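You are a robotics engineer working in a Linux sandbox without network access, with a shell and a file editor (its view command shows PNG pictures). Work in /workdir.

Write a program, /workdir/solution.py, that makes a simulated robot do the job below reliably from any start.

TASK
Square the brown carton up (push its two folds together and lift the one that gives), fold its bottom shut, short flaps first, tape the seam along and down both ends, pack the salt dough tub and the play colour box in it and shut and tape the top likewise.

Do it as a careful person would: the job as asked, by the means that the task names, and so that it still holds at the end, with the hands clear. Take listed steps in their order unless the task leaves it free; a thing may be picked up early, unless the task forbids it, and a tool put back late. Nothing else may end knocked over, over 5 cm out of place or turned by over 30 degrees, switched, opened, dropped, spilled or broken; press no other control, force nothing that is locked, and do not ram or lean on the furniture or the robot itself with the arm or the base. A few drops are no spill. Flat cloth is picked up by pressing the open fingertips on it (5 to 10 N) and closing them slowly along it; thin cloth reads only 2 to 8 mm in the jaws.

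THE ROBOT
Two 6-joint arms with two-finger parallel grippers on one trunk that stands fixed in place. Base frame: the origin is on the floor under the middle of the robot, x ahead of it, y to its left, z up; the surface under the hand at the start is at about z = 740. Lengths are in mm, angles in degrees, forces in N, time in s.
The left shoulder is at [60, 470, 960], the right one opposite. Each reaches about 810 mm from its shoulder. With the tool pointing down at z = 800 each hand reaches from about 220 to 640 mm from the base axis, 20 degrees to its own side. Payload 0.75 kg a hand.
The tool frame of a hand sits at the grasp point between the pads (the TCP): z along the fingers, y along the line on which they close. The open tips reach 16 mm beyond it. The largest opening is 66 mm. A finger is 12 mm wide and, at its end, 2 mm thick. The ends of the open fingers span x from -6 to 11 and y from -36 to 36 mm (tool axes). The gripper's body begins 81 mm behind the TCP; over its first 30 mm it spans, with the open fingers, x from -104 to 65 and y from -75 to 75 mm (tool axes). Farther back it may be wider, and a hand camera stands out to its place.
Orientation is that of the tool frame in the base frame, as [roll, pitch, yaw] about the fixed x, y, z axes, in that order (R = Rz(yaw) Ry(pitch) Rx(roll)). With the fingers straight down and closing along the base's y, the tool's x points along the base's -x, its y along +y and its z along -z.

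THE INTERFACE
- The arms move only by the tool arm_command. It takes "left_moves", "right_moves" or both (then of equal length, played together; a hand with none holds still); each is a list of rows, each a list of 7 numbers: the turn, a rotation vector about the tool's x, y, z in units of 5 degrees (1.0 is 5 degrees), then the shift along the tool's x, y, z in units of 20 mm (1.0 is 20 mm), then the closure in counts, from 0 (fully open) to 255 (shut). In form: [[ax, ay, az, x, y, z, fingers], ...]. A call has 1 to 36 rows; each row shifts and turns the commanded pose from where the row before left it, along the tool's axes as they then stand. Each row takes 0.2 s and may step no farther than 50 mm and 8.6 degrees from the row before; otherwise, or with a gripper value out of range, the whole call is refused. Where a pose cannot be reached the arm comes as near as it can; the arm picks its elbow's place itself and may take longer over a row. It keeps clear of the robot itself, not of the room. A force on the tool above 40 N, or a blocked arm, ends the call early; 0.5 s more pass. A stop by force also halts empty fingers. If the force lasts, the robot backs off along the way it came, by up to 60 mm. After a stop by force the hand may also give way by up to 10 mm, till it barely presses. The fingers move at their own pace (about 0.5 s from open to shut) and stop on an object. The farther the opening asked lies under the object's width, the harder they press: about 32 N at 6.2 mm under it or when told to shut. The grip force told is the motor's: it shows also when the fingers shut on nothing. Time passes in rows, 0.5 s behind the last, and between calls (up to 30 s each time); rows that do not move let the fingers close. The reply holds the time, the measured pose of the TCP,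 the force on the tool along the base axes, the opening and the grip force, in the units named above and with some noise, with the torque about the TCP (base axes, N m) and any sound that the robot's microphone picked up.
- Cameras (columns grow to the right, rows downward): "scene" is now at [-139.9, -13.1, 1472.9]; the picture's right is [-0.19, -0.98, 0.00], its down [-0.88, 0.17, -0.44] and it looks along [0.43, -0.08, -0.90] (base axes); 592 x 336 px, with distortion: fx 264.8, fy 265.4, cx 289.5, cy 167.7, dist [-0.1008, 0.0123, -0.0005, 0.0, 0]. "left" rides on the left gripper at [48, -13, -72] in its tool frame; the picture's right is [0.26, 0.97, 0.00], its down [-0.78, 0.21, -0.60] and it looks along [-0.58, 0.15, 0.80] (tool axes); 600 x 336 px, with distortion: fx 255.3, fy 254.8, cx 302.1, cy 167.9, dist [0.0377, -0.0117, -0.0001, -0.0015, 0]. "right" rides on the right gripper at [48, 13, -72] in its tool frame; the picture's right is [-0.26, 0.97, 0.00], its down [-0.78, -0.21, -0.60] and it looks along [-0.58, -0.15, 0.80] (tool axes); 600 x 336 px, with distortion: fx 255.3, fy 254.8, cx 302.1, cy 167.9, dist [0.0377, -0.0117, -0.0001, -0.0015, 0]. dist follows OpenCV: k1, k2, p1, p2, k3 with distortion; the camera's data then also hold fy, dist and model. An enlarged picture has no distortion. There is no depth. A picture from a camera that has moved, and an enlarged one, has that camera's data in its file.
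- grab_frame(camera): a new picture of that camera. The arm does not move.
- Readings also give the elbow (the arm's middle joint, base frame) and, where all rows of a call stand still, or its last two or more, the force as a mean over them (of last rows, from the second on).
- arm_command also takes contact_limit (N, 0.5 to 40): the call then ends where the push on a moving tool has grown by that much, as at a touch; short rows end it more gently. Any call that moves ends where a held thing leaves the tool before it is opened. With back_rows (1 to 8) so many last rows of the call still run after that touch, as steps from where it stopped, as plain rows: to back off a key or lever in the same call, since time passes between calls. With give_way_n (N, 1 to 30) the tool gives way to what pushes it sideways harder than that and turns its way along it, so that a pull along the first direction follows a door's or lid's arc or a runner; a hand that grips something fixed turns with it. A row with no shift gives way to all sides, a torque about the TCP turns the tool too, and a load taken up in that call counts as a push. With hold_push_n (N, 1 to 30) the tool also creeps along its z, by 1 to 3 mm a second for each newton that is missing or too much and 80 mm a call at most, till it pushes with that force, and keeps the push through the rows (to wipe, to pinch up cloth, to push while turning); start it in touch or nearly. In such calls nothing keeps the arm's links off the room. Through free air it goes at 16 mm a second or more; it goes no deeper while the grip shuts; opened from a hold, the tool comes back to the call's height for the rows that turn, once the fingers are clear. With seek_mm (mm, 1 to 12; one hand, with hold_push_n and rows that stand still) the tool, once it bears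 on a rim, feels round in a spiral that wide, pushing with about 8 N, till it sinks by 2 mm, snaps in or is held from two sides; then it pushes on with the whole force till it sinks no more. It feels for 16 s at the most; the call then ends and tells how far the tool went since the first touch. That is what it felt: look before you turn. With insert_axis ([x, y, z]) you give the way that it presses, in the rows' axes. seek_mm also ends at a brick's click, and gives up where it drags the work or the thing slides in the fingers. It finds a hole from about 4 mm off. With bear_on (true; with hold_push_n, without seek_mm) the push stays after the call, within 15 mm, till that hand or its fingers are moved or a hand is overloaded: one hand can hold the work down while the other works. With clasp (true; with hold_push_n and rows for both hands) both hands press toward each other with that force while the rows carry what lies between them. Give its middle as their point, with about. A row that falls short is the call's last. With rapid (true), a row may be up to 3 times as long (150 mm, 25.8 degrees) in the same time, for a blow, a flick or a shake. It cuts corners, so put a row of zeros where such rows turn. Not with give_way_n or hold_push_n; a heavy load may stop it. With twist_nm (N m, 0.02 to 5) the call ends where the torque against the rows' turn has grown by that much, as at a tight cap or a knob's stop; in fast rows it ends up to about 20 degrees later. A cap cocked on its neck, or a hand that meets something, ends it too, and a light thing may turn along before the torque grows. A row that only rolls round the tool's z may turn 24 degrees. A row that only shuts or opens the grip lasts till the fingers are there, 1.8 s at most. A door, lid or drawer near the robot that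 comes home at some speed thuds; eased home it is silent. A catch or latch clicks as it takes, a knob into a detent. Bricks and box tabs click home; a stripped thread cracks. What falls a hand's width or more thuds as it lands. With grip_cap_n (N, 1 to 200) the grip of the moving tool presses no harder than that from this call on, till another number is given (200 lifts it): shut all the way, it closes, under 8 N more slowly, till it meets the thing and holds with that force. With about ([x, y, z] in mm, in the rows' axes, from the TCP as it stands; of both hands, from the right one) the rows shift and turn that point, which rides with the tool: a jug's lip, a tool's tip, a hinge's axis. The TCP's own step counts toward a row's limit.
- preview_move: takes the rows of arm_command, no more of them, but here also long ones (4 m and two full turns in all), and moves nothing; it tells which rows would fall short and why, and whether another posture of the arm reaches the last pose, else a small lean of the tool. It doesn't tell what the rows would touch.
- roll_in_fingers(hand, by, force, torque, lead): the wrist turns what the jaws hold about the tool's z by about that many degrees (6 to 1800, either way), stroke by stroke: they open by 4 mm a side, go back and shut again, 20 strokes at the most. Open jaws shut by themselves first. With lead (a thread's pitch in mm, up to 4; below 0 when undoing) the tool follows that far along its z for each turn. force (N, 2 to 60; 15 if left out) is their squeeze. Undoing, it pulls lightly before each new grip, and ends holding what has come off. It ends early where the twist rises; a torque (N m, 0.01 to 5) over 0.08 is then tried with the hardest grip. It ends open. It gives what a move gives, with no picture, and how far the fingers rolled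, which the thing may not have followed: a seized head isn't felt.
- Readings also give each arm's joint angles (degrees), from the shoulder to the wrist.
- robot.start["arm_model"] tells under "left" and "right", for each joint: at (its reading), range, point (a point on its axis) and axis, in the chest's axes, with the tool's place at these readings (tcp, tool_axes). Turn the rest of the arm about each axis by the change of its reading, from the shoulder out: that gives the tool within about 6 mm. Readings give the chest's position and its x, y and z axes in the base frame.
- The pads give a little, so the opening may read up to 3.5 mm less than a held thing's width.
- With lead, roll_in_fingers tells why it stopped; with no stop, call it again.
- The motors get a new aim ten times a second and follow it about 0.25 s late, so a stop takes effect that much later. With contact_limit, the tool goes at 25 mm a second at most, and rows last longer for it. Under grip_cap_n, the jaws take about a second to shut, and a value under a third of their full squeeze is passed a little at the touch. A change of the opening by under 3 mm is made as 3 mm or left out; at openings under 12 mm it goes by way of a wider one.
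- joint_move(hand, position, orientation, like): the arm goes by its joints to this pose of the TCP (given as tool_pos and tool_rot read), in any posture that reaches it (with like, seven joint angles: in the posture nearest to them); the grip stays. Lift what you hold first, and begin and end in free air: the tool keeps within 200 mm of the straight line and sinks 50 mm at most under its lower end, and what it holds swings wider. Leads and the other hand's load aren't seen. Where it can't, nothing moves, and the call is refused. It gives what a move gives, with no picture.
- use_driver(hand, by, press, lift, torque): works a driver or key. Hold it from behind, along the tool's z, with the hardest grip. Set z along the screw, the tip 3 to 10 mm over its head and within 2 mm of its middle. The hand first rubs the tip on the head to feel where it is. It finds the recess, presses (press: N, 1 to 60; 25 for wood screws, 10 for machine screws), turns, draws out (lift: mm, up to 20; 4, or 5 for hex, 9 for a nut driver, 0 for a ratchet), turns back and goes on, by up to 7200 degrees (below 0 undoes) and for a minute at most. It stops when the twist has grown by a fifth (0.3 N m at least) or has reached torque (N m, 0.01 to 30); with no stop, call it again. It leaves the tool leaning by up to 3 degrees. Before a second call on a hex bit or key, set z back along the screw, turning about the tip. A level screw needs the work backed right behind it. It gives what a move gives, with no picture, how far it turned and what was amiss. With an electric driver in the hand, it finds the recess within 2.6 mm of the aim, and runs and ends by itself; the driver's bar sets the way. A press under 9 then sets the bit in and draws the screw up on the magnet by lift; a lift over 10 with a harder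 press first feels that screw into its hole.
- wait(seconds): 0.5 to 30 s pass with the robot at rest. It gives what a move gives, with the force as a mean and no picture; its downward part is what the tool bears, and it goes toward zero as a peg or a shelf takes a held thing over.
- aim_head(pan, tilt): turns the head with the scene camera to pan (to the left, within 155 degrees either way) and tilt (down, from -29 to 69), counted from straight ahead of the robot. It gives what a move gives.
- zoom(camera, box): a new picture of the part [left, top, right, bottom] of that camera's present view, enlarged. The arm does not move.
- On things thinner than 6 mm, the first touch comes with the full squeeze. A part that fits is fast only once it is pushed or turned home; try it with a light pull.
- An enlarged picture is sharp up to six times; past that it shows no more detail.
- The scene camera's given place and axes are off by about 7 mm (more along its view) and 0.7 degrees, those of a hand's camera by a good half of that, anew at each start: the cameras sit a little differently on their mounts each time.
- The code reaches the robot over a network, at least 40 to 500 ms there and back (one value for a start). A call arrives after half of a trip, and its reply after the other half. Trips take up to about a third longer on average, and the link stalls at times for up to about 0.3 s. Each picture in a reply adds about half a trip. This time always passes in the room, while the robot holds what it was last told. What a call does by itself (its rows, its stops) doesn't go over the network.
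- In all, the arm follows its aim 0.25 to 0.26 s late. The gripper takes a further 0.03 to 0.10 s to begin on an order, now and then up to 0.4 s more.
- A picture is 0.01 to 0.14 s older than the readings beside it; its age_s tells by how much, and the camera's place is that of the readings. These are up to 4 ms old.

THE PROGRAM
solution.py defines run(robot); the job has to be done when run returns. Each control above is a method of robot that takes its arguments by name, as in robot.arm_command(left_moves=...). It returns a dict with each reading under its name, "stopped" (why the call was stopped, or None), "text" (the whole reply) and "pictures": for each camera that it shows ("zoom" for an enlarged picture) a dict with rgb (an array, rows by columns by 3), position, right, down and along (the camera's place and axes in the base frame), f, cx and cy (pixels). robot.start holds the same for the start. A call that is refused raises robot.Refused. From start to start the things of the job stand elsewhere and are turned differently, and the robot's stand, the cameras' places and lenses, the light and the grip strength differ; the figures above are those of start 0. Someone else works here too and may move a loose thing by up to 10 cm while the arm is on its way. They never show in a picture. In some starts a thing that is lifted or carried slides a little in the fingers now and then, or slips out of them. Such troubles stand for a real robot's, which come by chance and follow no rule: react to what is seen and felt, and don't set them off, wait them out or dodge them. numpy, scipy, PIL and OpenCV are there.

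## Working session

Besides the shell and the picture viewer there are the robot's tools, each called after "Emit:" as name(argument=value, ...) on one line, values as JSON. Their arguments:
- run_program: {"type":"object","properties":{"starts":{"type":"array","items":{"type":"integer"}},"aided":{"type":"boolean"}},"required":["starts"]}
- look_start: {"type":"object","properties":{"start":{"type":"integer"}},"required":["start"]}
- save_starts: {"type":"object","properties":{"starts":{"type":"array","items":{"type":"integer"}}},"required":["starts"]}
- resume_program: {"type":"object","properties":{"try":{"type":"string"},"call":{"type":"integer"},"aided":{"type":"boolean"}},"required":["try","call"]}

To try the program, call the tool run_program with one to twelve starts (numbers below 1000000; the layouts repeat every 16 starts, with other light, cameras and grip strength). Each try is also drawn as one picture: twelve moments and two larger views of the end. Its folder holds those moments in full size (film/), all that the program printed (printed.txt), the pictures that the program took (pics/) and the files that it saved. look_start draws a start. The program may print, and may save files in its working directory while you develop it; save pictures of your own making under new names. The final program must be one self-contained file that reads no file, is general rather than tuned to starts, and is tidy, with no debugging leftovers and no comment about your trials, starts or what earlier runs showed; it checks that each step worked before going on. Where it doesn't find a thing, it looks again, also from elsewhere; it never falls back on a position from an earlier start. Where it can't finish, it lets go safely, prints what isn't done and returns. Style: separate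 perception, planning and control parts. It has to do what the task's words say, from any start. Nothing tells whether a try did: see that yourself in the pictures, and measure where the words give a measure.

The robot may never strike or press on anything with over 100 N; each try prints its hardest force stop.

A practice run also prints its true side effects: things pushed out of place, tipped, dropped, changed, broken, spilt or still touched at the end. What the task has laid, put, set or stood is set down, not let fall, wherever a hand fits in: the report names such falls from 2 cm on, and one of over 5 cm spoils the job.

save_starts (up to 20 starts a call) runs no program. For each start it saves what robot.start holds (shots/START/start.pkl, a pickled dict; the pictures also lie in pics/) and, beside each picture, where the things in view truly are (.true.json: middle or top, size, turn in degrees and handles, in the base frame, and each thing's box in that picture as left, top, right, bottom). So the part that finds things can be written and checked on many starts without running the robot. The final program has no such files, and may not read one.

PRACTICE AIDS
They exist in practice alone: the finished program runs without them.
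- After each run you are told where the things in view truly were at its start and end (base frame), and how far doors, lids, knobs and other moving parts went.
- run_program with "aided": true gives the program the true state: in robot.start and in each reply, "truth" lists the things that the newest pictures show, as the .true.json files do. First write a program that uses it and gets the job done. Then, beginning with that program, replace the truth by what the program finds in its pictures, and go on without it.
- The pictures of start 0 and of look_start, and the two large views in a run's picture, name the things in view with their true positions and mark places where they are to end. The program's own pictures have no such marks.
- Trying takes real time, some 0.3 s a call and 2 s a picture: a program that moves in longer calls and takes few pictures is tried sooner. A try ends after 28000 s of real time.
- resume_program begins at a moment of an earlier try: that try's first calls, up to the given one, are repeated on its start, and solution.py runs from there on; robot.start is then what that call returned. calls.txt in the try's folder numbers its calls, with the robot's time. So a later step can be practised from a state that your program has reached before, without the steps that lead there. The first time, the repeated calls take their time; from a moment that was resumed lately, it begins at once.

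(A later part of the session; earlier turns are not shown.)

```bash
cd /workdir && cat src/e_sight.py src/g_plan.py
```

```text
# ======================================================================== perception: colours and outlines

PALETTE = {'table': (0, 0), 'grey': (0.13, -0.08), 'card': (0.36, -0.47), 'roll': (0.56, -0.92),
           'yellow': (0.22, -0.98), 'red': (1.2, -0.25), 'purple': (0.52, 0.57), 'blue': (-0.63, 0.55)}
ZONES = {'left': block((220, -100, TABLE), (700, 480, TABLE)), 'middle': block((180, -440, TABLE), (740, 220, TABLE)),
         'right': block((220, -760, TABLE), (720, -180, TABLE))}


def tint(rgb):
    """Red and blue against green, and brightness, all as logarithms."""
    light = np.log(np.asarray(rgb, np.float32) + 4)
    return np.stack([light[..., 0] - light[..., 1], light[..., 2] - light[..., 1], light.max(-1)], -1)


def tints(view, table):
    """The tint of each pixel against that of the table."""
    return tint(cv2.GaussianBlur(view.rgb.astype(np.float32), (0, 0), 0.9)) - table


def table_tint(views):
    """The tint of the table top, which is the bluest of what fills much of it."""
    grid = np.stack(np.meshgrid(np.arange(290, 500, 6), np.arange(-450, 450, 6), TABLE), -1).reshape(-1, 3)
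    samples = []
    for view in views:
        pixels = view.project(grid).round().astype(int)
        pixels = pixels[(pixels >= 0).all(1) & (pixels < view.size).all(1)]
        samples.append(tint(cv2.blur(view.rgb, (3, 3))[pixels[:, 1], pixels[:, 0]]))
    samples = np.vstack(samples)
    samples = samples[samples[:, 2] > np.percentile(samples[:, 2], 90) - 0.45]
    blueness = samples[:, 1] - samples[:, 0]
    return np.median(samples[blueness > np.percentile(blueness, 85) - 0.1], axis=0)


class Evidence:
    """For each pixel of a view, how far it speaks for (1) or against (-1) a thing of some colours being there."""

    def __init__(self, view, table, colours, neutral=()):
        seen = tints(view, table)
        distance = {name: np.hypot(seen[..., 0] - u, seen[..., 1] - v) for name, (u, v) in PALETTE.items()}
        nearest = lambda names: np.min([distance[name] for name in names], axis=0)
        own, other = nearest(colours), nearest([name for name in PALETTE if name not in colours])
        self.view, self.weights = view, np.clip(2 * (other - own) / (other + own), -1, 1)
        self.weights[(seen[..., 2] < -0.55) & (nearest(('grey', 'table')) < np.minimum(own, 0.25))] = 0
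        if neutral:
            self.weights[nearest(neutral) <= np.minimum(own, other)] = 0

    def outline(self, solids):
        """The weights round the solids' outline, and a mask of the outline within them."""
        corners = [self.view.project(solid) for solid in solids]
        low = np.clip(np.floor(np.vstack(corners).min(0)), 0, self.view.size - 1).astype(int)
        high = np.clip(np.ceil(np.vstack(corners).max(0)), 0, self.view.size - 1).astype(int) + 1
        window = self.weights[low[1]:high[1], low[0]:high[0]]
        mask = np.zeros(window.shape, np.uint8)
        for points in corners:
            hull = cv2.convexHull(np.clip((points - low) * 16, -1e5, 1e5).round().astype(np.int32))
            cv2.fillConvexPoly(mask, hull, 1, cv2.LINE_8, 4)
        return window, mask.view(bool)

    def score(self, solids):
        window, mask = self.outline(solids)
        return float(window[mask].sum())

    def share(self, solids):
        """The shares of the solids' outline that speak for and against them."""
        window, mask = self.outline(solids)
        inside = window[mask] if mask.any() else np.zeros(1)
        return float((inside > 0.2).mean()), float((inside < -0.2).mean())

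    def fill_print(self, size):
        """Take no notice of specks of other colours, up to this size in mm."""
        distance = np.linalg.norm(self.view.at_height(self.view.size / 2, TABLE) - self.view.pose.p)
        width = 2 * int(size * self.view.focal[0] / np.clip(distance, 250, 1000) / 2) + 3
        self.weights = cv2.morphologyEx(self.weights, cv2.MORPH_CLOSE,
                                        cv2.getStructuringElement(cv2.MORPH_ELLIPSE, (width, width)))

    def ignore(self, solids):
        window, mask = self.outline(solids)
        window[mask] = 0

    def blobs(self, z, least_area):
        """Where the patches of the colour lie, if they are at height z and as large as that (in mm2)."""
        count, _, stats, centres = cv2.connectedComponentsWithStats((self.weights > 0.3).astype(np.uint8))
        places = self.view.at_height(centres[1:], z) if count > 1 else np.zeros((0, 3))
        areas = stats[1:, cv2.CC_STAT_AREA] * (np.linalg.norm(places - self.view.pose.p, axis=1) / self.view.focal[0]) ** 2
        return places[areas > least_area]


def best_fit(score, starts, steps, rounds=2):
    """The values near the best of the starts that score the highest."""
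    values, steps = np.array(max(starts, key=score), float), np.asarray(steps, float)
    for size in 0.4 ** np.arange(rounds):
        simplex = np.vstack([np.zeros(len(steps)), np.eye(len(steps))]) * size
        values = values + steps * minimize(
            lambda change: -score(values + steps * change), simplex[0], method='Nelder-Mead',
            options=dict(initial_simplex=simplex - size / 3, xatol=0.02, fatol=1e9, adaptive=len(steps) > 3)).x
    return values


def locate(thing, view, table, near=None):
    """The likeliest place of a thing on the table in one view, and whether it truly shows there."""
    evidence = Evidence(view, table, thing.colours)
    if thing.printed:
        evidence.fill_print(22)
    count = 3 if thing.symmetry else 2
    marks = lambda values: placed(upright(*values), thing.marks)
    if near is None:
        starts = [(*(place - about_z(yaw) @ thing.anchor)[:2], yaw)[:count]
                  for place in evidence.blobs(TABLE + thing.anchor[2], 800) if 150 < place[0] < 750
                  for yaw in (np.arange(-0.5, 0.5, 1 / 24) * thing.symmetry if thing.symmetry else [0])]
    else:
        starts = [(*near.p[:2], heading(near))[:count]]
    if not starts:
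        return None, False
    values = best_fit(lambda values: evidence.score(marks(values)), starts, [12, 12, 8][:count], rounds=3)
    shown, against = evidence.share(marks(values))
    return upright(*values), shown > 0.45 and against < 0.22


class TableMap:
    """Where things other than the job's own stand on the table, where its near edge is and where the leaflets begin."""

    CELL, CORNER, SHAPE = 4.0, vec(100, -760), (175, 350)

    def __init__(self, views, table, own_solids):
        grid = np.moveaxis(np.indices(self.SHAPE), 0, -1) * self.CELL + self.CORNER
        taken = np.ones(self.SHAPE, np.uint8)
        for view in views:
            seen = tints(view, table)
            own = np.zeros(seen.shape[:2], np.uint8)
            for solid in own_solids:
                cv2.fillConvexPoly(own, cv2.convexHull(view.project(solid).round().astype(np.int32)), 1)
            bare = (np.hypot(seen[..., 0], seen[..., 1]) < 0.075) & (seen[..., 2] > -0.85)
            bare |= cv2.dilate(own, np.ones((13, 13), np.uint8)) > 0
            pixels = view.project(np.dstack([grid, np.full(self.SHAPE, TABLE)])).round().astype(int)
            shown = (pixels >= 0).all(-1) & (pixels < view.size).all(-1)
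            taken[shown] = ~bare[pixels[shown, 1], pixels[shown, 0]]
        taken = cv2.morphologyEx(taken, cv2.MORPH_OPEN, np.ones((3, 3), np.uint8))
        x, y = grid[:, 0, 0], grid[0, :, 1]
        self.edge = float(np.percentile(x[np.argmin(taken[:, abs(y) < 300], axis=0)], 70))
        taken[x < self.edge + 16] = 0
        boards = cv2.morphologyEx(cv2.morphologyEx(taken, cv2.MORPH_CLOSE, np.ones((5, 5), np.uint8)), cv2.MORPH_OPEN,
                                  np.ones((20, 40), np.uint8)) * (x[:, None] > 440)
        self.taken, self.back_line = taken, np.where(boards.any(0), x[np.argmax(boards, axis=0)], x[-1])

    def cells(self, points):
        index = np.round((np.asarray(points)[..., :2] - self.CORNER) / self.CELL).astype(int)
        return np.clip(index, 0, np.array(self.SHAPE) - 1)


# ======================================================================== perception: looking

class Eyes:
    """Takes pictures and finds the job's things in them."""

    def __init__(self, rig):
        self.rig, self.calibration, self.tints, self.overview = rig, Calibration(), {}, None

    def shot(self, camera, box=None):
        """The camera's name, its picture as the robot tells it, and the told joint angles of its arm."""
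        if box is None:
            picture = self.rig.call('grab_frame', camera=camera)['pictures'][camera]
        else:
            picture = self.rig.call('zoom', camera=camera, box=[int(v) for v in box])['pictures']['zoom']
        arm = self.rig.arms.get(camera)
        return camera, View(picture), arm and arm.measured_joints() - arm.zero

    def corrected(self, shot):
        camera, view, q = shot
        view = copy(view)
        view.pose = self.calibration.camera(camera, view.pose, q)
        return view

    def calibrate(self, shots):
        """Learn the joints' zeros, the cameras' places and the colour of the light. False if too little was seen."""
        sightings = self.calibration.fit(shots)
        for camera in ('scene', *HANDS):
            chosen = [i for i, shot in enumerate(shots) if shot[0] == camera]
            if sightings[chosen].sum() < 100:
                return False
            self.tints[camera] = table_tint([self.corrected(shots[i]) for i in chosen])
        self.overview = self.view('scene')
        return True

    def view(self, camera):
        return self.corrected(self.shot(camera))

    def zoom(self, solids, margin=12):
        """An enlarged view from the head that takes in these solids."""
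        pixels, size = self.overview.project(np.vstack(solids)), self.overview.size
        scale = np.clip(((np.ptp(pixels, axis=0) + 2 * margin) / size).max(), 1 / 6, 1)
        low = np.clip((pixels.min(0) + pixels.max(0) - size * scale) / 2, 0, size * (1 - scale))
        return self.corrected(self.shot('scene', [*low, *(low + size * scale)]))

    def find(self, thing, camera='scene', near=None):
        """Where a thing stands on the table; None if this camera does not show it."""
        table = self.tints[camera]
        if camera != 'scene':
            place, shows = locate(thing, self.view(camera), table, near)
            return place if shows else None
        for zone in [None] * (near is not None) + sorted(ZONES, key=lambda name: name != thing.zone):
            place = locate(thing, self.zoom([ZONES[zone]], 0), table)[0] if zone else near
            if place is not None:
                place, shows = locate(thing, self.zoom(placed(place, thing.body)), table, place)
                if shows:
                    return place
        return None

    def table_map(self, places):
        own = [solid for thing, place in places.items() for solid in placed(place, thing.body)]
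        views = [self.view('scene')] + [self.zoom([ZONES[zone]], 0) for zone in ('middle', 'left')]
        return TableMap(views, self.tints['scene'], own)


# ======================================================================== planning

PLATFORM_EDGE, PLATFORM_TOP = 176.0, 833.0
LEAFLET_SLOPE, CLUTTER_TOP = 0.51, TABLE + 78
HOVER = 85 * Z
REST = {'left': at((330, 340, 990), DOWN), 'right': at((330, -400, 990), DOWN)}
ASIDE = vec(-25, -25, 110, 0, 90, -25)
VIEWPOINTS = np.array([[58, 36, 53, -15, 72, 104], [82, 14, 98, -47, 54, 130], [82, 27, 110, -108, 77, -96],
                       [80, 2, 123, -72, 74, -7], [53, 31, 50, -18, 98, 13], [21, -12, 127, 55, 46, -30],
                       [25, 7, 133, 115, 46, -23], [33, 7, 125, 98, 25, -59]], float)


def posture(hand, q):
    """The tool's pose at joint angles given for the right arm, mirrored for the left."""
    return forward(hand, q * MIRROR[hand])[0]


def stance(yaw, tilt):
    """Fingers down, closing across the direction yaw, their tips ahead of the wrist along it by tilt."""
    return about_z(yaw) @ about_y(-tilt) @ DOWN


def hand_corners(opening):
    """The corners of the gripper's rail, of its two cameras and of the fingers' bulges, in the tool frame."""
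    half = opening / 2 + 23
    return np.vstack([block((-25, -75, -100), (25, 75, -69)), block((-104, -21, -120), (-40, 21, -81)),
                      block((35, -25, -88), (65, 25, -62)), block((-18, -half, -29), (18, half, -20))])


def rim(solids):
    """Points all round the footprint of some solids."""
    hull = cv2.convexHull(np.vstack(solids)[:, :2].astype(np.float32))[:, 0].astype(float)
    return np.vstack([np.linspace(a, b, int(np.linalg.norm(b - a) / 12) + 1, endpoint=False)
                      for a, b in zip(hull, np.roll(hull, 1, axis=0))])


class Room:
    """The free space over the table, with some of the job's things standing on it."""

    def __init__(self, table_map, places):
        self.map, self.edge = table_map, table_map.edge
        taken = table_map.taken.copy()
        for thing, place in places.items():
            for solid in placed(place, thing.body):
                cv2.fillConvexPoly(taken, cv2.convexHull(table_map.cells(solid)[:, ::-1].astype(np.int32)), 1)
        self.distance = table_map.CELL * (cv2.distanceTransform(1 - taken, cv2.DIST_L2, 5)
                                          - cv2.distanceTransform(taken, cv2.DIST_L2, 5))

    def gap(self, points):
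        """How far points on the table lie from what stands there."""
        cells = self.map.cells(points)
        return self.distance[cells[..., 0], cells[..., 1]]

    def back(self, low, high):
        """The nearest x at which a leaflet begins between two values of y."""
        first, last = self.map.cells([(0, low), (0, high)])[:, 1]
        return float(self.map.back_line[first:last + 1].min())

    def clearance(self, points):
        """How near the nearest of these points in the air comes to the table, the platform, a leaflet or a thing."""
        x, _, z = points.T
        leaflet = self.map.back_line[self.map.cells(points)[:, 1]] + LEAFLET_SLOPE * (z - TABLE) - x
        return min((z - TABLE).min(), np.maximum(x - PLATFORM_EDGE, z - PLATFORM_TOP).min(), leaflet.min(),
                   np.maximum(self.gap(points), z - CLUTTER_TOP).min())

    def ease(self, hand, poses, opening=66):
        """How comfortably a hand takes these poses; below zero it cannot."""
        margins = [25.0]
        for pose in poses:
            margins += [1.5 * (joint_margin(hand, pose) - 6), self.clearance(placed(pose, [hand_corners(opening)])[0])]
        return min(margins)


def grips(thing, place, tilts):
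    """The tool poses that take the tub or the box from above."""
    yaws = range(0, 360, 20) if thing is TUB else heading(place) + vec(0, 180)
    height = 42 if thing is TUB else 27
    return [(tilt, at(place(0, 0, height), stance(yaw, tilt))) for tilt in tilts for yaw in yaws]


def best_grip(room, hand, thing, place, tilts=(0, 20, -20, 35)):
    """The ease, tilt and tool pose of the best grip of this hand on a thing."""
    def merit(grip):
        tilt, pose = grip
        ease = room.ease(hand, [pose, pose + HOVER])
        return ease - 0.2 * abs(tilt) - (0.03 * abs(inverse(hand, pose)[5]) if ease > 0 else 0)
    tilt, pose = max(grips(thing, place, tilts), key=merit)
    return room.ease(hand, [pose, pose + HOVER]), tilt, pose


class Stations:
    """Where the carton is squared up, where it is folded and taped, and where it is packed."""

    def __init__(self, room, gun):
        beside_gun = np.vstack(placed(gun, GUN.body))[:, 1].max() + 310
        y = np.clip(beside_gun, -80, 15)
        self.squaring = upright(min(400, room.back(y - 240, y + 100) - 135), y)
        self.taping = upright(min(max(350, room.edge + 88), room.back(-250, 0) - 172), -125, 135)
        self.packing = upright(min(max(345, room.edge + 95), room.back(-70, 130) - 168), 30, 90)

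    def spare(self, points):
        """How far points on the table lie from where the carton and the hands will work."""
        x, y = np.moveaxis(points[..., :2] - self.squaring.p[:2], -1, 0)
        return np.minimum.reduce([y - 185, np.maximum(y - 255, abs(x) - 30),
                                  np.maximum(y - 215, np.maximum(-x, x - 110)), points[..., 1] - self.packing.p[1] - 120])


def parking_margin(room, stations, thing, place):
    outline = rim(placed(place, thing.body))
    return min(room.gap(outline).min() - 8, stations.spare(outline).min(), outline[:, 0].min() - room.edge - 4)


def spots(room, stations, thing, place, midway=False):
    """Places to set a thing down, the best first: out of the way, or midway within both hands' reach."""
    grid = np.stack(np.meshgrid(np.arange(240, 560, 10.0), np.arange(-60, 370, 10.0)), -1).reshape(-1, 2)
    ranked = []
    for yaw in ([0] if thing is TUB else [0, 45, 90, 135]):
        outline = grid[:, None] + rim(placed(upright(0, 0, yaw), thing.body))
        margin = np.minimum(room.gap(outline).min(1) - 8, outline[..., 0].min(1) - room.edge - 4)
        if midway:
            merit = np.minimum(margin, 15) - 0.15 * np.hypot(grid[:, 0] - 300, 2 * grid[:, 1])
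        else:
            merit = (np.minimum(np.minimum(margin, stations.spare(outline).min(1)), 20)
                     - 0.02 * np.linalg.norm(grid - place.p[:2], axis=1) - 0.04 * abs(grid[:, 0] - 350))
        ranked += [(merit[i], *grid[i], yaw) for i in np.flatnonzero(margin > 0)]
    return [upright(*entry[1:]) for entry in sorted(ranked, reverse=True)[:60]]


def carrying_height(room, thing, start, end):
    """Just off the table where the way is free, else over all that stands on it."""
    way = np.linspace(start.p, end.p, 30)
    reach = np.linalg.norm(rim(thing.body), axis=1).max()
    return 18.0 if room.gap(way).min() > reach + 12 else CLUTTER_TOP - TABLE + 10


def sliding_route(room, start, goal):
    """Poses of the flat carton on its way to a goal, each nudged clear of what stands near."""
    centre = FLAT_CARTON.anchor * (1, 1, 0)
    turning = wrap(heading(goal) - heading(start))
    count = int(max(np.linalg.norm(goal(centre) - start(centre)) / 25, abs(turning) / 6)) + 2
    nudges = np.array([(dx, dy, 0) for dx, dy in product(range(-60, 61, 6), repeat=2)], float)
    route, last = [], np.zeros(3)
    for share in np.arange(1, count + 1) / count:
        pose = at(start(centre) + (goal(centre) - start(centre)) * share, start.R @ about_z(turning * share), centre)
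        gaps = room.gap(rim(placed(pose, FLAT_CARTON.body)) + nudges[:, None, :2]).min(1)
        merit = np.minimum(gaps, 14) - 0.1 * np.linalg.norm(nudges, axis=1) - 0.1 * np.linalg.norm(nudges - last, axis=1)
        last = nudges[np.argmax(merit)]
        route.append(pose + last)
    return route + [goal]


def sliding_grip(room, route):
    """The right hand's pose on the flat carton, in the carton's frame, that serves along the whole route."""
    def merit(grip):
        return room.ease('right', [pose * grip + lift for pose in route[::2] for lift in (0 * Z, 50 * Z)]) + 20 * -grip.R[2, 2]
    return max((at((0, -70, 9), stance(yaw, tilt)) for yaw in range(-20, 100, 15) for tilt in (0, 15, 28)), key=merit)
```

```bash
cd /workdir && cat src/c_calibration.py | head -70; echo ------; cat dev/b.sh dev/dbg2.py dev/hooks.py dev/l.sh dev/m.sh dev/offline.py
```

```text
# ======================================================================== perception: cameras

class View:
    """A picture and the camera that took it."""

    def __init__(self, picture):
        self.rgb = np.ascontiguousarray(picture['rgb'])
        self.pose = Pose(picture['position'], np.column_stack([picture[k] for k in ('right', 'down', 'along')]))
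        self.focal = vec(picture['f'], picture.get('fy', picture['f']))
        self.centre = vec(picture['cx'], picture['cy'])
        self.distortion = np.array(picture.get('dist', np.zeros(5)), float)
        self.size = vec(*self.rgb.shape[1::-1])

    def matrix(self):
        return np.array([[self.focal[0], 0, self.centre[0]], [0, self.focal[1], self.centre[1]], [0, 0, 1]])

    def rays(self, pixels):
        """Unit rays through pixels, in the camera's axes."""
        flat = cv2.undistortPointsIter(np.reshape(pixels, (-1, 1, 2)).astype(float), self.matrix(), self.distortion,
                                       None, None, (cv2.TERM_CRITERIA_COUNT, 20, 0)).reshape(-1, 2)
        rays = np.column_stack([flat, np.ones(len(flat))])
        return rays / np.linalg.norm(rays, axis=1, keepdims=True)

    def project(self, points):
        local = (np.asarray(points, float) - self.pose.p) @ self.pose.R
        flat = local[..., :2] / np.maximum(local[..., 2:], 1e-6)
        r2 = np.minimum((flat ** 2).sum(-1, keepdims=True), 3.0)
        k1, k2, p1, p2 = self.distortion[:4]
        bent = flat * (1 + k1 * r2 + k2 * r2 ** 2 + 2 * (flat @ vec(p2, p1))[..., None]) + r2 * vec(p2, p1)
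        return bent * self.focal + self.centre

    def at_height(self, pixels, z):
        """The points at height z that show at these pixels."""
        rays = self.rays(pixels) @ self.pose.R.T
        return self.pose.p + rays * ((z - self.pose.p[2]) / rays[:, 2:])


class Calibration:
    """Zero errors of the arms' joints and of the cameras' mounts, from pictures of the same things."""

    SPREAD = np.r_[np.tile([1.5, 0.5, 0.5, 3, 2, 3, 2.5, 2.5, 2.5, 0.3, 0.3, 0.3], 2), 4, 4, 7, 0.5, 0.5, 0.5]

    def __init__(self):
        self.values = np.zeros(len(self.SPREAD))

    def joints(self, hand, values=None):
        start = 12 * HANDS.index(hand)
        return (self.values if values is None else values)[start:start + 6]

    def camera(self, name, told, q, values=None):
        """The true pose of a camera from its told pose and the told joint angles of its arm."""
        values = self.values if values is None else values
        if name == 'scene':
            return told * Pose(values[24:27], turn(values[27:30]))
        mount = values[12 * HANDS.index(name) + 6:][:6]
        return (forward(name, q + self.joints(name, values))[0] * forward(name, q)[0].inverse()
                * told * Pose(mount[:3], turn(mount[3:])))

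    def fit(self, shots):
        """Fit to shots of (camera, view, joint angles). Gives how many good sightings each shot has."""
        owner, rays, pixel, pairs = self.matches(shots)

        def lines(values, chosen):
            poses = [self.camera(name, view.pose, q, values) for name, view, q in shots]
            origins, turns = np.array([p.p for p in poses]), np.array([p.R for p in poses])
            return origins[owner[chosen]], np.einsum('nij,nj->ni', turns[owner[chosen]], rays[chosen])

        def misses(values, chosen, track):
------
#!/bin/bash
# build the debugging version: b.sh [run ck|- -] [until]; an experiment(job) or extra hooks may be given in $X (a file)
cd /workdir; st=""; if [ -n "$1" ] && [ "$1" != - ]; then d=$(ls -d runs/$1*|head -1); read n st < $d/ck_$2.txt; echo "resume $(basename $d) call $n"; fi
{ cat src/a_base.py src/d_things.py src/c_calibration.py src/e_sight.py $(ls src/f_*.py 2>/dev/null) src/g_plan.py src/b_control.py src/h_job.py dev/dbg2.py dev/hooks.py $X; echo "STATE='$st'"; echo "UNTIL=${3:-None}"; } > solution.py; python3 -m pyflakes solution.py 2>/dev/null | grep -v "unable to detect\|redefinition\|imported but"; python3 -m py_compile solution.py


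# ---- debugging layer (development only)
import pickle as _pk, base64 as _b64, zlib as _zl, time as _time, traceback as _tb, sys as _sys
np.set_printoptions(precision=1,suppress=True,linewidth=200)
LOG=open('log.txt','w'); TRUTH={}; D=dict(calls=0,clock=0,n=0,job=None)
def log(*a): print(*a,file=LOG,flush=True)
_call=Rig.call
def _logged(self,name,**kw):
    D['calls']+=1
    r=_call(self,name,**kw); D['clock']=r.get('clock',D['clock'])
    for t in r.get('truth') or []: TRUTH[t['name']]=t
    tch=r.get('stopped') and _sys._getframe(3).f_code.co_name=='touch'
    notes=[l[:130] for l in r['text'].split('\n') if l and not l.startswith(('left_','right_','clock','chest','head','right joints','left joints','stops so far')) and name not in('zoom','grab_frame') and not tch]
    if notes: log('   !',D['calls'],_where(),*notes)
    return r
Rig.call=_logged
def _where():
    f=_sys._getframe(1)
    while f and not(isinstance(f.f_locals.get('self'),Job) and not f.f_code.co_name.startswith(('_','<'))): f=f.f_back
    return f and f'{f.f_code.co_name}:{f.f_lineno}'
def show(arm,tag='',F=None,t=TIP):
    F=F or Pose()
    log(f"{D['calls']} {tag} {arm.hand[0]}",F.inverse()(arm.point(t)),'err',F.R.T@(arm.point(t)-arm.aim(t)),'F',F.R.T@arm.force,'op',arm.opening)
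def carton(tag=''):
    c=TRUTH.get('brown carton')
    log('   T',tag,c and (c['centre'],c['yaw'],c['tilt']),' '.join(''.join(w[0] for w in n.split()[2:])+'=%.0f'%t['now'] for n,t in sorted(TRUTH.items()) if 'now' in t and 'carton' in n and abs(t['now'])>.6 and 'back wall' not in n and 'right wall' not in n))
def draw(v,solids,img=None,col=(0,255,0)):
    img=v.rgb[:,:,::-1].copy() if img is None else img
    for s in solids: cv2.polylines(img,[cv2.convexHull((np.clip(v.project(s),-3e3,3e3)*16).round().astype(np.int32))],True,col,1,cv2.LINE_AA,4)
    return img
def keep(name,img):
    cv2.imwrite(f"{D['calls']:04d}_{name}.png",img)
def peek(name,P,r=170):
    """a debugging picture round a point"""
    v=D['job'].eyes.zoom([block(np.array(P)-r*.7,np.array(P)+r*.7)],0); keep(name,v.rgb[:,:,::-1]); carton(name); return v
def wrap_fn(name,after):
    f=globals()[name]
    def g(*a,**k):
        r=f(*a,**k); after(r,*a,**k); return r
    globals()[name]=g
def _located(r,thing,view,table,near=None):
    if r[0] is None: return log('   locate',thing.name,'none')
    if near is None and view.pose.p[2]>1400: return
    t=TRUTH.get('red tape gun' if thing is GUN else thing.name); e=''
    if t: e=vec(*(r[0].p[:2]-t['centre'][:2]),wrap(heading(r[0])-t['yaw']-90*(thing is FLAT_CARTON),thing.symmetry or 1e-3))
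    log(f"   {D['calls']} see {thing.name.split()[-1]} {'S' if view.pose.p[2]>1400 else 'H'}",vec(*r[0].p[:2],heading(r[0])),'' if r[1] else 'NO','err',e)
    keep(thing.name.split()[-1],draw(view,placed(r[0],thing.marks)))
wrap_fn('locate',_located)
def _pack(o,memo):
    if isinstance(o,Thing): return ('@thing',[k for k,v in globals().items() if v is o][0])
    if type(o).__name__ in globals() and type(o) is globals()[type(o).__name__] and hasattr(o,'__dict__') and type(o).__module__==Job.__module__:
        if id(o) in memo: return ('@ref',id(o))
        memo.add(id(o)); return ('@obj',type(o).__name__,id(o),{k:_pack(v,memo) for k,v in o.__dict__.items() if k not in('robot','reply','readings')})
    if isinstance(o,dict): return ('@dict',[(_pack(k,memo),_pack(v,memo)) for k,v in o.items()])
    if isinstance(o,(list,tuple)): return ('@seq',isinstance(o,list),[_pack(v,memo) for v in o])
    return ('@raw',o)
def _unpack(p,memo):
    if p[0]=='@thing': return globals()[p[1]]
    if p[0]=='@ref': return memo[p[1]]
    if p[0]=='@obj':
        o=memo[p[2]]=object.__new__(globals()[p[1]])
        for k,v in p[3].items(): setattr(o,k,_unpack(v,memo))
        return o
    if p[0]=='@dict': return {_unpack(k,memo):_unpack(v,memo) for k,v in p[1]}
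    if p[0]=='@seq': r=[_unpack(v,memo) for v in p[2]]; return r if p[1] else tuple(r)
    return p[1]
def checkpoint(name,index):
    open(f'ck_{name}.txt','w').write(f"{D['calls']} "+_b64.b64encode(_zl.compress(_pk.dumps((_pack(D['job'],set()),index,D['calls'],TRUTH)))).decode())
    log(f"== ck {name} call {D['calls']} t={D['clock']:.0f}")
def run(robot):
    index=0
    if STATE:
        p,index,D['calls'],T=_pk.loads(_zl.decompress(_b64.b64decode(STATE))); TRUTH.update(T)
        job=_unpack(p,{}); job.rig.robot=robot; job.rig.reply=job.rig.readings=robot.start
    else: job=Job(robot)
    D['job']=job
    for t in robot.start.get('truth') or []: TRUTH[t['name']]=t
    try:
        if 'experiment' in globals(): experiment(job)
        else:
            for i,(name,step) in list(enumerate(job.steps()))[index:UNTIL]:
                step(); checkpoint(str(i+1),i+1)
        log('DONE',D['clock'])
    except Exception as e:
        log('CRASH',repr(e)[:300],[(f.name,f.lineno) for f in _tb.extract_tb(e.__traceback__) if f.filename.endswith('solution.py')][1:])
        try: keep('crash',job.eyes.view('scene').rgb[:,:,::-1]); carton('crash')
        except Exception: pass

#!/bin/bash
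# logs of the last call's runs; l.sh [grep-v pattern]
cd /workdir; n=$(ls runs|tail -1|cut -c1-3); for d in runs/${n}_*; do echo "# $d"; grep -v -E "${1:-^zzz}" $d/log.txt | cut -c1-170 | tail -${N:-150}; done
#!/bin/bash
# montage of the last call's runs: m.sh cols scale globs...
cd /workdir; n=${R:-$(ls runs|tail -1|cut -c1-3)}; c=$1; s=$2; shift 2; python3 -c "import cv2,numpy as np; cv2.imwrite('view/m.png',np.zeros((8,8,3),'uint8'))"
f=$(for d in runs/${n}*; do for g in "$@"; do ls $d/$g.png 2>/dev/null; done | sort -u; done | tail -${K:-24}); [ -n "$f" ] && python3 dev/mont.py view/m.png $c $s $f; true
import pickle,sys,time,glob,os
for f in ('a_base','d_things','c_calibration','e_sight','g_plan'): exec(open(f'/workdir/src/{f}.py').read())
np.set_printoptions(precision=1,suppress=True,linewidth=220)
DS=sorted(glob.glob('/workdir/runs/07[12]_*'),key=lambda d:int(d.split('start')[1]))
def load(d,name='cal'):
    out=pickle.load(open(d+'/views.pkl','rb')); extra,T=pickle.load(open(d+'/extra.pkl','rb')); c=Calibration(); c.values=np.load(d+f'/{name}.npy')
    V={'full':[],'scene':[],'left':[],'right':[]}
    for n,rd,pic,tr in out+[('scene',None,p,None) for p in extra.values()]:
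        v=View(pic); v.pose=c.camera('scene' if n=='full' else n,v.pose,None if rd is None else inverse(n,Pose(rd[0],rd[1]),rd[2])); V[n].append(v)
    return V,T,c
def flat_truth(T):
    if 'brown carton' in T: t=T['brown carton']; return vec(*t['centre'][:2],t['yaw']+90)
    t=T['brown carton inside']; a=t['yaw']+90; return vec(*(vec(*t['top'][:2])+42*vec(cosd(a),sind(a))),a)
def draw(v,solids,img=None,col=(0,255,0)):
    img=v.rgb[:,:,::-1].copy() if img is None else img
    for s in solids: cv2.polylines(img,[cv2.convexHull((v.project(s)*16).round().astype(np.int32))],True,col,1,cv2.LINE_AA,4)
    return img
def sheet(imgs,cols,scale=1,out='/workdir/view/m.png'):
    imgs=[cv2.resize(i,(int(600*scale),int(336*scale)),interpolation=cv2.INTER_AREA) for i in imgs]
    while len(imgs)%cols: imgs.append(imgs[0]*0)
    cv2.imwrite(out,np.vstack([np.hstack(imgs[i:i+cols]) for i in range(0,len(imgs),cols)]))
```

```bash
cd /workdir && for r in 030 032 034 045; do echo "######## $r"; awk '/^def run\(robot\)/{f=1} /^_run=run/{f=0} f' runs/${r}_start12/solution.py; done
```

```text
######## 030
def run(robot):
    rig=Rig(robot); L,R=rig.left,rig.right
    rig.swing(L,Pose((330,250,1000),DOWN)); rig.swing(R,Pose((330,-330,980),DOWN))
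    rig.call('aim_head',pan=0,tilt=52); look(rig,'s0')
    C=true_frame(); t=np.array(TRUTH['salt dough tub']['centre'])
    p=vec(t[0],t[1],782)
    rig.move({L:at(p+70*Z,DOWN)}); rig.settle(L); rig.move({L:at(p,DOWN)},step=15); rig.grip(L,SHUT,grip_cap_n=20); rig.grip(L,SHUT); show(rig,L,'tub')
    q=vec(300,340,782)
    rig.move({L:[at(p+15*Z,DOWN),at(q+15*Z,DOWN)]}); show(rig,L,'carry'); rig.move({L:at(q,DOWN)},step=8); rig.grip(L,OPEN,grip_cap_n=200); rig.move({L:at(q+120*Z,DOWN)})
    L.closure=R.closure=SHUT
    RL=C.R@turn([-42,0,0])@DOWN; RR=C.R@turn([12,0,0])@DOWN
    rig.move({L:[at(C(0,130,860),RL),at(C(0,115,762),RL)],R:[at(C(0,-255,860),RR),at(C(0,-255,762),RR)]})
    rig.touch(L,40); rig.touch(R,40); show(rig,L,'touch'); show(rig,R,'touch')
    zl,zr=L.point()[2],R.point()[2]
    L.push=vec(0,0,-2)
    rig.move({L:at(C(0,99,zl),RL),R:[at(C(0,-255,zr+3),RR),at(C(0,-240,zr+3),RR)]},step=8); show(rig,L,'in'); show(rig,R,'in'); look(rig,'in',C(0,-60,780),100)
    F=14
    L.push=C.R@vec(0,-F,-3); R.push=C.R@vec(0,F,0); rig.move({L:[L.aim]*2,R:[R.aim]*2}); show(rig,L,'push'); show(rig,R,'push'); look(rig,'push',C(0,-60,780),100)
    y0=C.inverse()(R.point())[1]; yl=C.inverse()(L.point())[1]
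    for th in (6,10,15,22,30,45,60,75,86):
        F=np.interp(th,(6,15,30,60),(14,10,5,2.5))
        c=vec(0,-100-140*cosd(th),140*sind(th)); d=unit(vec(0,100,0)-c)
        R.push=C.R@d*F; L.push=-C.R@vec(0,d[1]*F,3)
        rig.move({R:at(C(0,y0+140*(1-cosd(th))-3.5*sind(th),zr+3+140*(sind(th)-sind(2))),RR),L:at(C(0,yl,zl),RL)},step=10); show(rig,R,f'th{th}'); look(rig,f't{th}',C(0,-60,780),100)
    R.push=L.push=np.zeros(3)
    rig.move({R:[at(C(0,-100-140*cosd(th)-10,zr+140*sind(th)),RR) for th in (75,60,45)]},step=10); look(rig,'rel',C(0,-60,780),100)
    rig.move({R:R.aim+vec(0,-30,80),L:[L.aim+vec(0,15,10),L.aim+vec(0,40,100)]}); rig.call('wait',seconds=5); look(rig,'end',C(0,-60,780),100)
######## 032
def run(robot):
    rig=Rig(robot); L,R=rig.left,rig.right
    look(rig,'s0'); C=true_frame()
    R.push=vec(0,2.5,-1); R.rebase(); L.rebase()
    K=vec(0,6.5,7); log('contact',R.point(K),'corner',C(0,-100-140*cosd(82)-3.5,747+140*sind(82)))
    P0=R.point(K)+vec(0,140*cosd(82),-140*sind(82))
    P=lambda th:P0+vec(0,-140*cosd(th),140*sind(th))
    RR=lambda t:turn([t,0,0])@DOWN
    rig.move({R:at(P(86),RR(0),K)},step=5,spin=3); R.push=vec(0,2.5,-7); rig.move({R:at(P(93),RR(-5),K)},step=5,spin=3); show(rig,R,'lean',K); look(rig,'a',C(0,0,780),100)
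    rig.move({L:[L.aim+vec(0,30,10),L.aim+vec(-60,120,200)]}); look(rig,'b',C(0,0,780),100)
    for th in (105,120,135,150,160):
        R.push=vec(0,np.interp(th,(90,130),(2.5,0)),-np.interp(th,(90,130),(7,4)))
        rig.move({R:at(P(th),RR(np.interp(th,(100,150),(-5,15))),K)},step=8,spin=3); show(rig,R,f'th{th}',K); look(rig,f't{th}',C(0,0,780),100)
    rig.call('wait',seconds=10); look(rig,'w',C(0,0,780),100)
    R.push=np.zeros(3)
    rig.move({R:[at(P(th),RR(15),K) for th in (145,130,115,100,85)]},step=10); look(rig,'rel',C(0,0,780),100)
    rig.move({R:R.aim+vec(0,-40,60)}); look(rig,'end',C(0,0,780),100); rig.call('wait',seconds=30); look(rig,'end',C(0,0,780),100)
######## 034
def run(robot):
    rig=Rig(robot); L,R=rig.left,rig.right
    look(rig,'s0'); C=true_frame()
    R.push=vec(0,1.5,-6); R.rebase(); L.rebase()
    RL=turn([-40,0,0])@DOWN
    P=lambda th:C(0,-25-140*cosd(th),747+140*sind(th))
    rig.move({L:[at(vec(350,200,960),RL),at(P(105)+20*Z,RL)]}); rig.touch(L,40); show(rig,L,'touch')
    dz=L.point()[2]-P(105)[2]
    rig.press(L,(0,1.5,-6)); R.push=np.zeros(3); rig.move({R:[R.aim+vec(0,-20,10),R.aim+vec(0,-150,60)]}); look(rig,'a',C(0,0,780),100)
    for hold in (5,30,60):
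        for th in (120,135,141):
            L.push=vec(0,0,-np.interp(th,(110,140),(6,4)))
            rig.move({L:at(P(th)+dz*Z,RL)},step=8,spin=3); look(rig,f't{th}',C(0,0,780),100)
        show(rig,L,f'th{th}')
        for _ in range(max(1,hold//30)): rig.call('wait',seconds=min(hold,30))
        look(rig,'w',C(0,0,780),100)
        L.push=np.zeros(3)
        rig.move({L:[at(P(th)+(dz+(141-th)*.15)*Z,RL) for th in (130,115,100)]+[at(P(90)+30*Z,RL)]},step=10); look(rig,f'rel{hold}',C(0,0,780),100)
        rig.call('wait',seconds=20); look(rig,'end',C(0,0,780),100); C=true_frame()
        th=TRUTH['brown carton left wall']['now']
        rig.move({L:at(P(th)+dz*Z,RL)},step=8); rig.press(L,(0,2.5,-9))
        rig.move({L:at(P(105)+dz*Z,RL)},step=8)
    L.push=np.zeros(3); rig.move({L:[at(P(90)+(dz+3)*Z,RL),at(P(90)+60*Z,RL)]},step=10); look(rig,'end',C(0,0,780),100)
######## 045
def run(robot):
    rig=Rig(robot); L,R=rig.left,rig.right; known(rig)
    look(rig,'s0'); C=true_frame()
    c=C(0,0,813.5)
    R.closure=OPEN
    rig.move({L:L.aim+vec(0,200,40),R:R.aim+vec(0,-20,60)})
    def tool(pitch):
        z=about_z(25)@X; Rg=frame(z,Z)
        if Rg[1,0]>0: Rg=frame(z,-Z)
        return C.R@about_y(pitch)@Rg
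    g=at(C(-87,-15,885),tool(18)); z=g.R[:,2]
    rig.swing(R,g-z*60+90*Z)
    rig.move({R:g-z*50}); rig.settle(R)
    rig.move({R:g},step=10); show(rig,R,'in')
    rig.grip(R,SHUT); rig.grip(R,SHUT); show(rig,R,'grip')
    g0=at(C(-87,-15,885),tool(0))
    edge=C(119,0,740)
    K=Pose(c,C.R@np.column_stack([Y,-Z,-X])); H=K.inverse()*g0
    path=[g0.turned(C.R@vec(0,a,0),edge)+vec(-np.interp(a,(0,20,50,90),(0,40,150,235)),-a*.9,3+a*.1) for a in (15,30,50,70,90)]
    rig.move({R:path},step=12,spin=4); look(rig,'e',c+40*Z,110)
    W=Pose((355,-70,859),about_z(125))
    rig.move({R:W*H+12*Z},step=12,spin=4); rig.settle(R); show(rig,R,'over'); look(rig,'f',W.p,110)
    rig.move({R:W*H},step=4); show(rig,R,'down'); look(rig,'g',W.p,110)
    rig.grip(R,150); rig.move({R:R.aim-R.aim.R[:,2]*80}); look(rig,'h',W.p,110)
    B=true_box(); log(B.p,B.R[:,0]); c=B.p+40*Z
    L.closure=R.closure=SHUT
    def pose(a,ang,r=50):
        s=1 if a is L else -1
        t=np.interp(ang,(0,90,135),(45,25,15))
        z=B.R@vec(-s*sind(t),0,-cosd(t))
        p=B(s*(100-r*sind(ang)+3.5*cosd(ang)),0,45+r*cosd(ang)+3.5*sind(ang))
        return at(p,frame(z,B.R[:,0]))
    for a in (L,R): log(inverse(a.hand,pose(a,0)),inverse(a.hand,pose(a,90)))
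    rig.move({a:pose(a,-25)+90*Z for a in (L,R)}); rig.move({a:pose(a,-15) for a in (L,R)}); rig.settle(L,R); look(rig,'i',c,100)
    def fold(a0,a1):
        n=max(1,int(abs(a1-a0)/10)); rig.move({a:[pose(a,x) for x in np.linspace(a0,a1,n+1)[1:]] for a in (L,R)},step=10)
    fold(-15,150); show(rig,L,'150'); show(rig,R,'150'); look(rig,'j',c,100)
    rig.call('wait',seconds=5)
    fold(150,60); rig.move({a:a.aim+80*Z for a in (L,R)}); look(rig,'k',c,100)

def run(robot):
    import traceback
    try: _run(robot)
    except Exception as e:
        tb=traceback.extract_tb(e.__traceback__)
        log('CRASH',repr(e)[:300],[(f.name,f.lineno) for f in tb if f.filename.endswith('solution.py')][1:])
```

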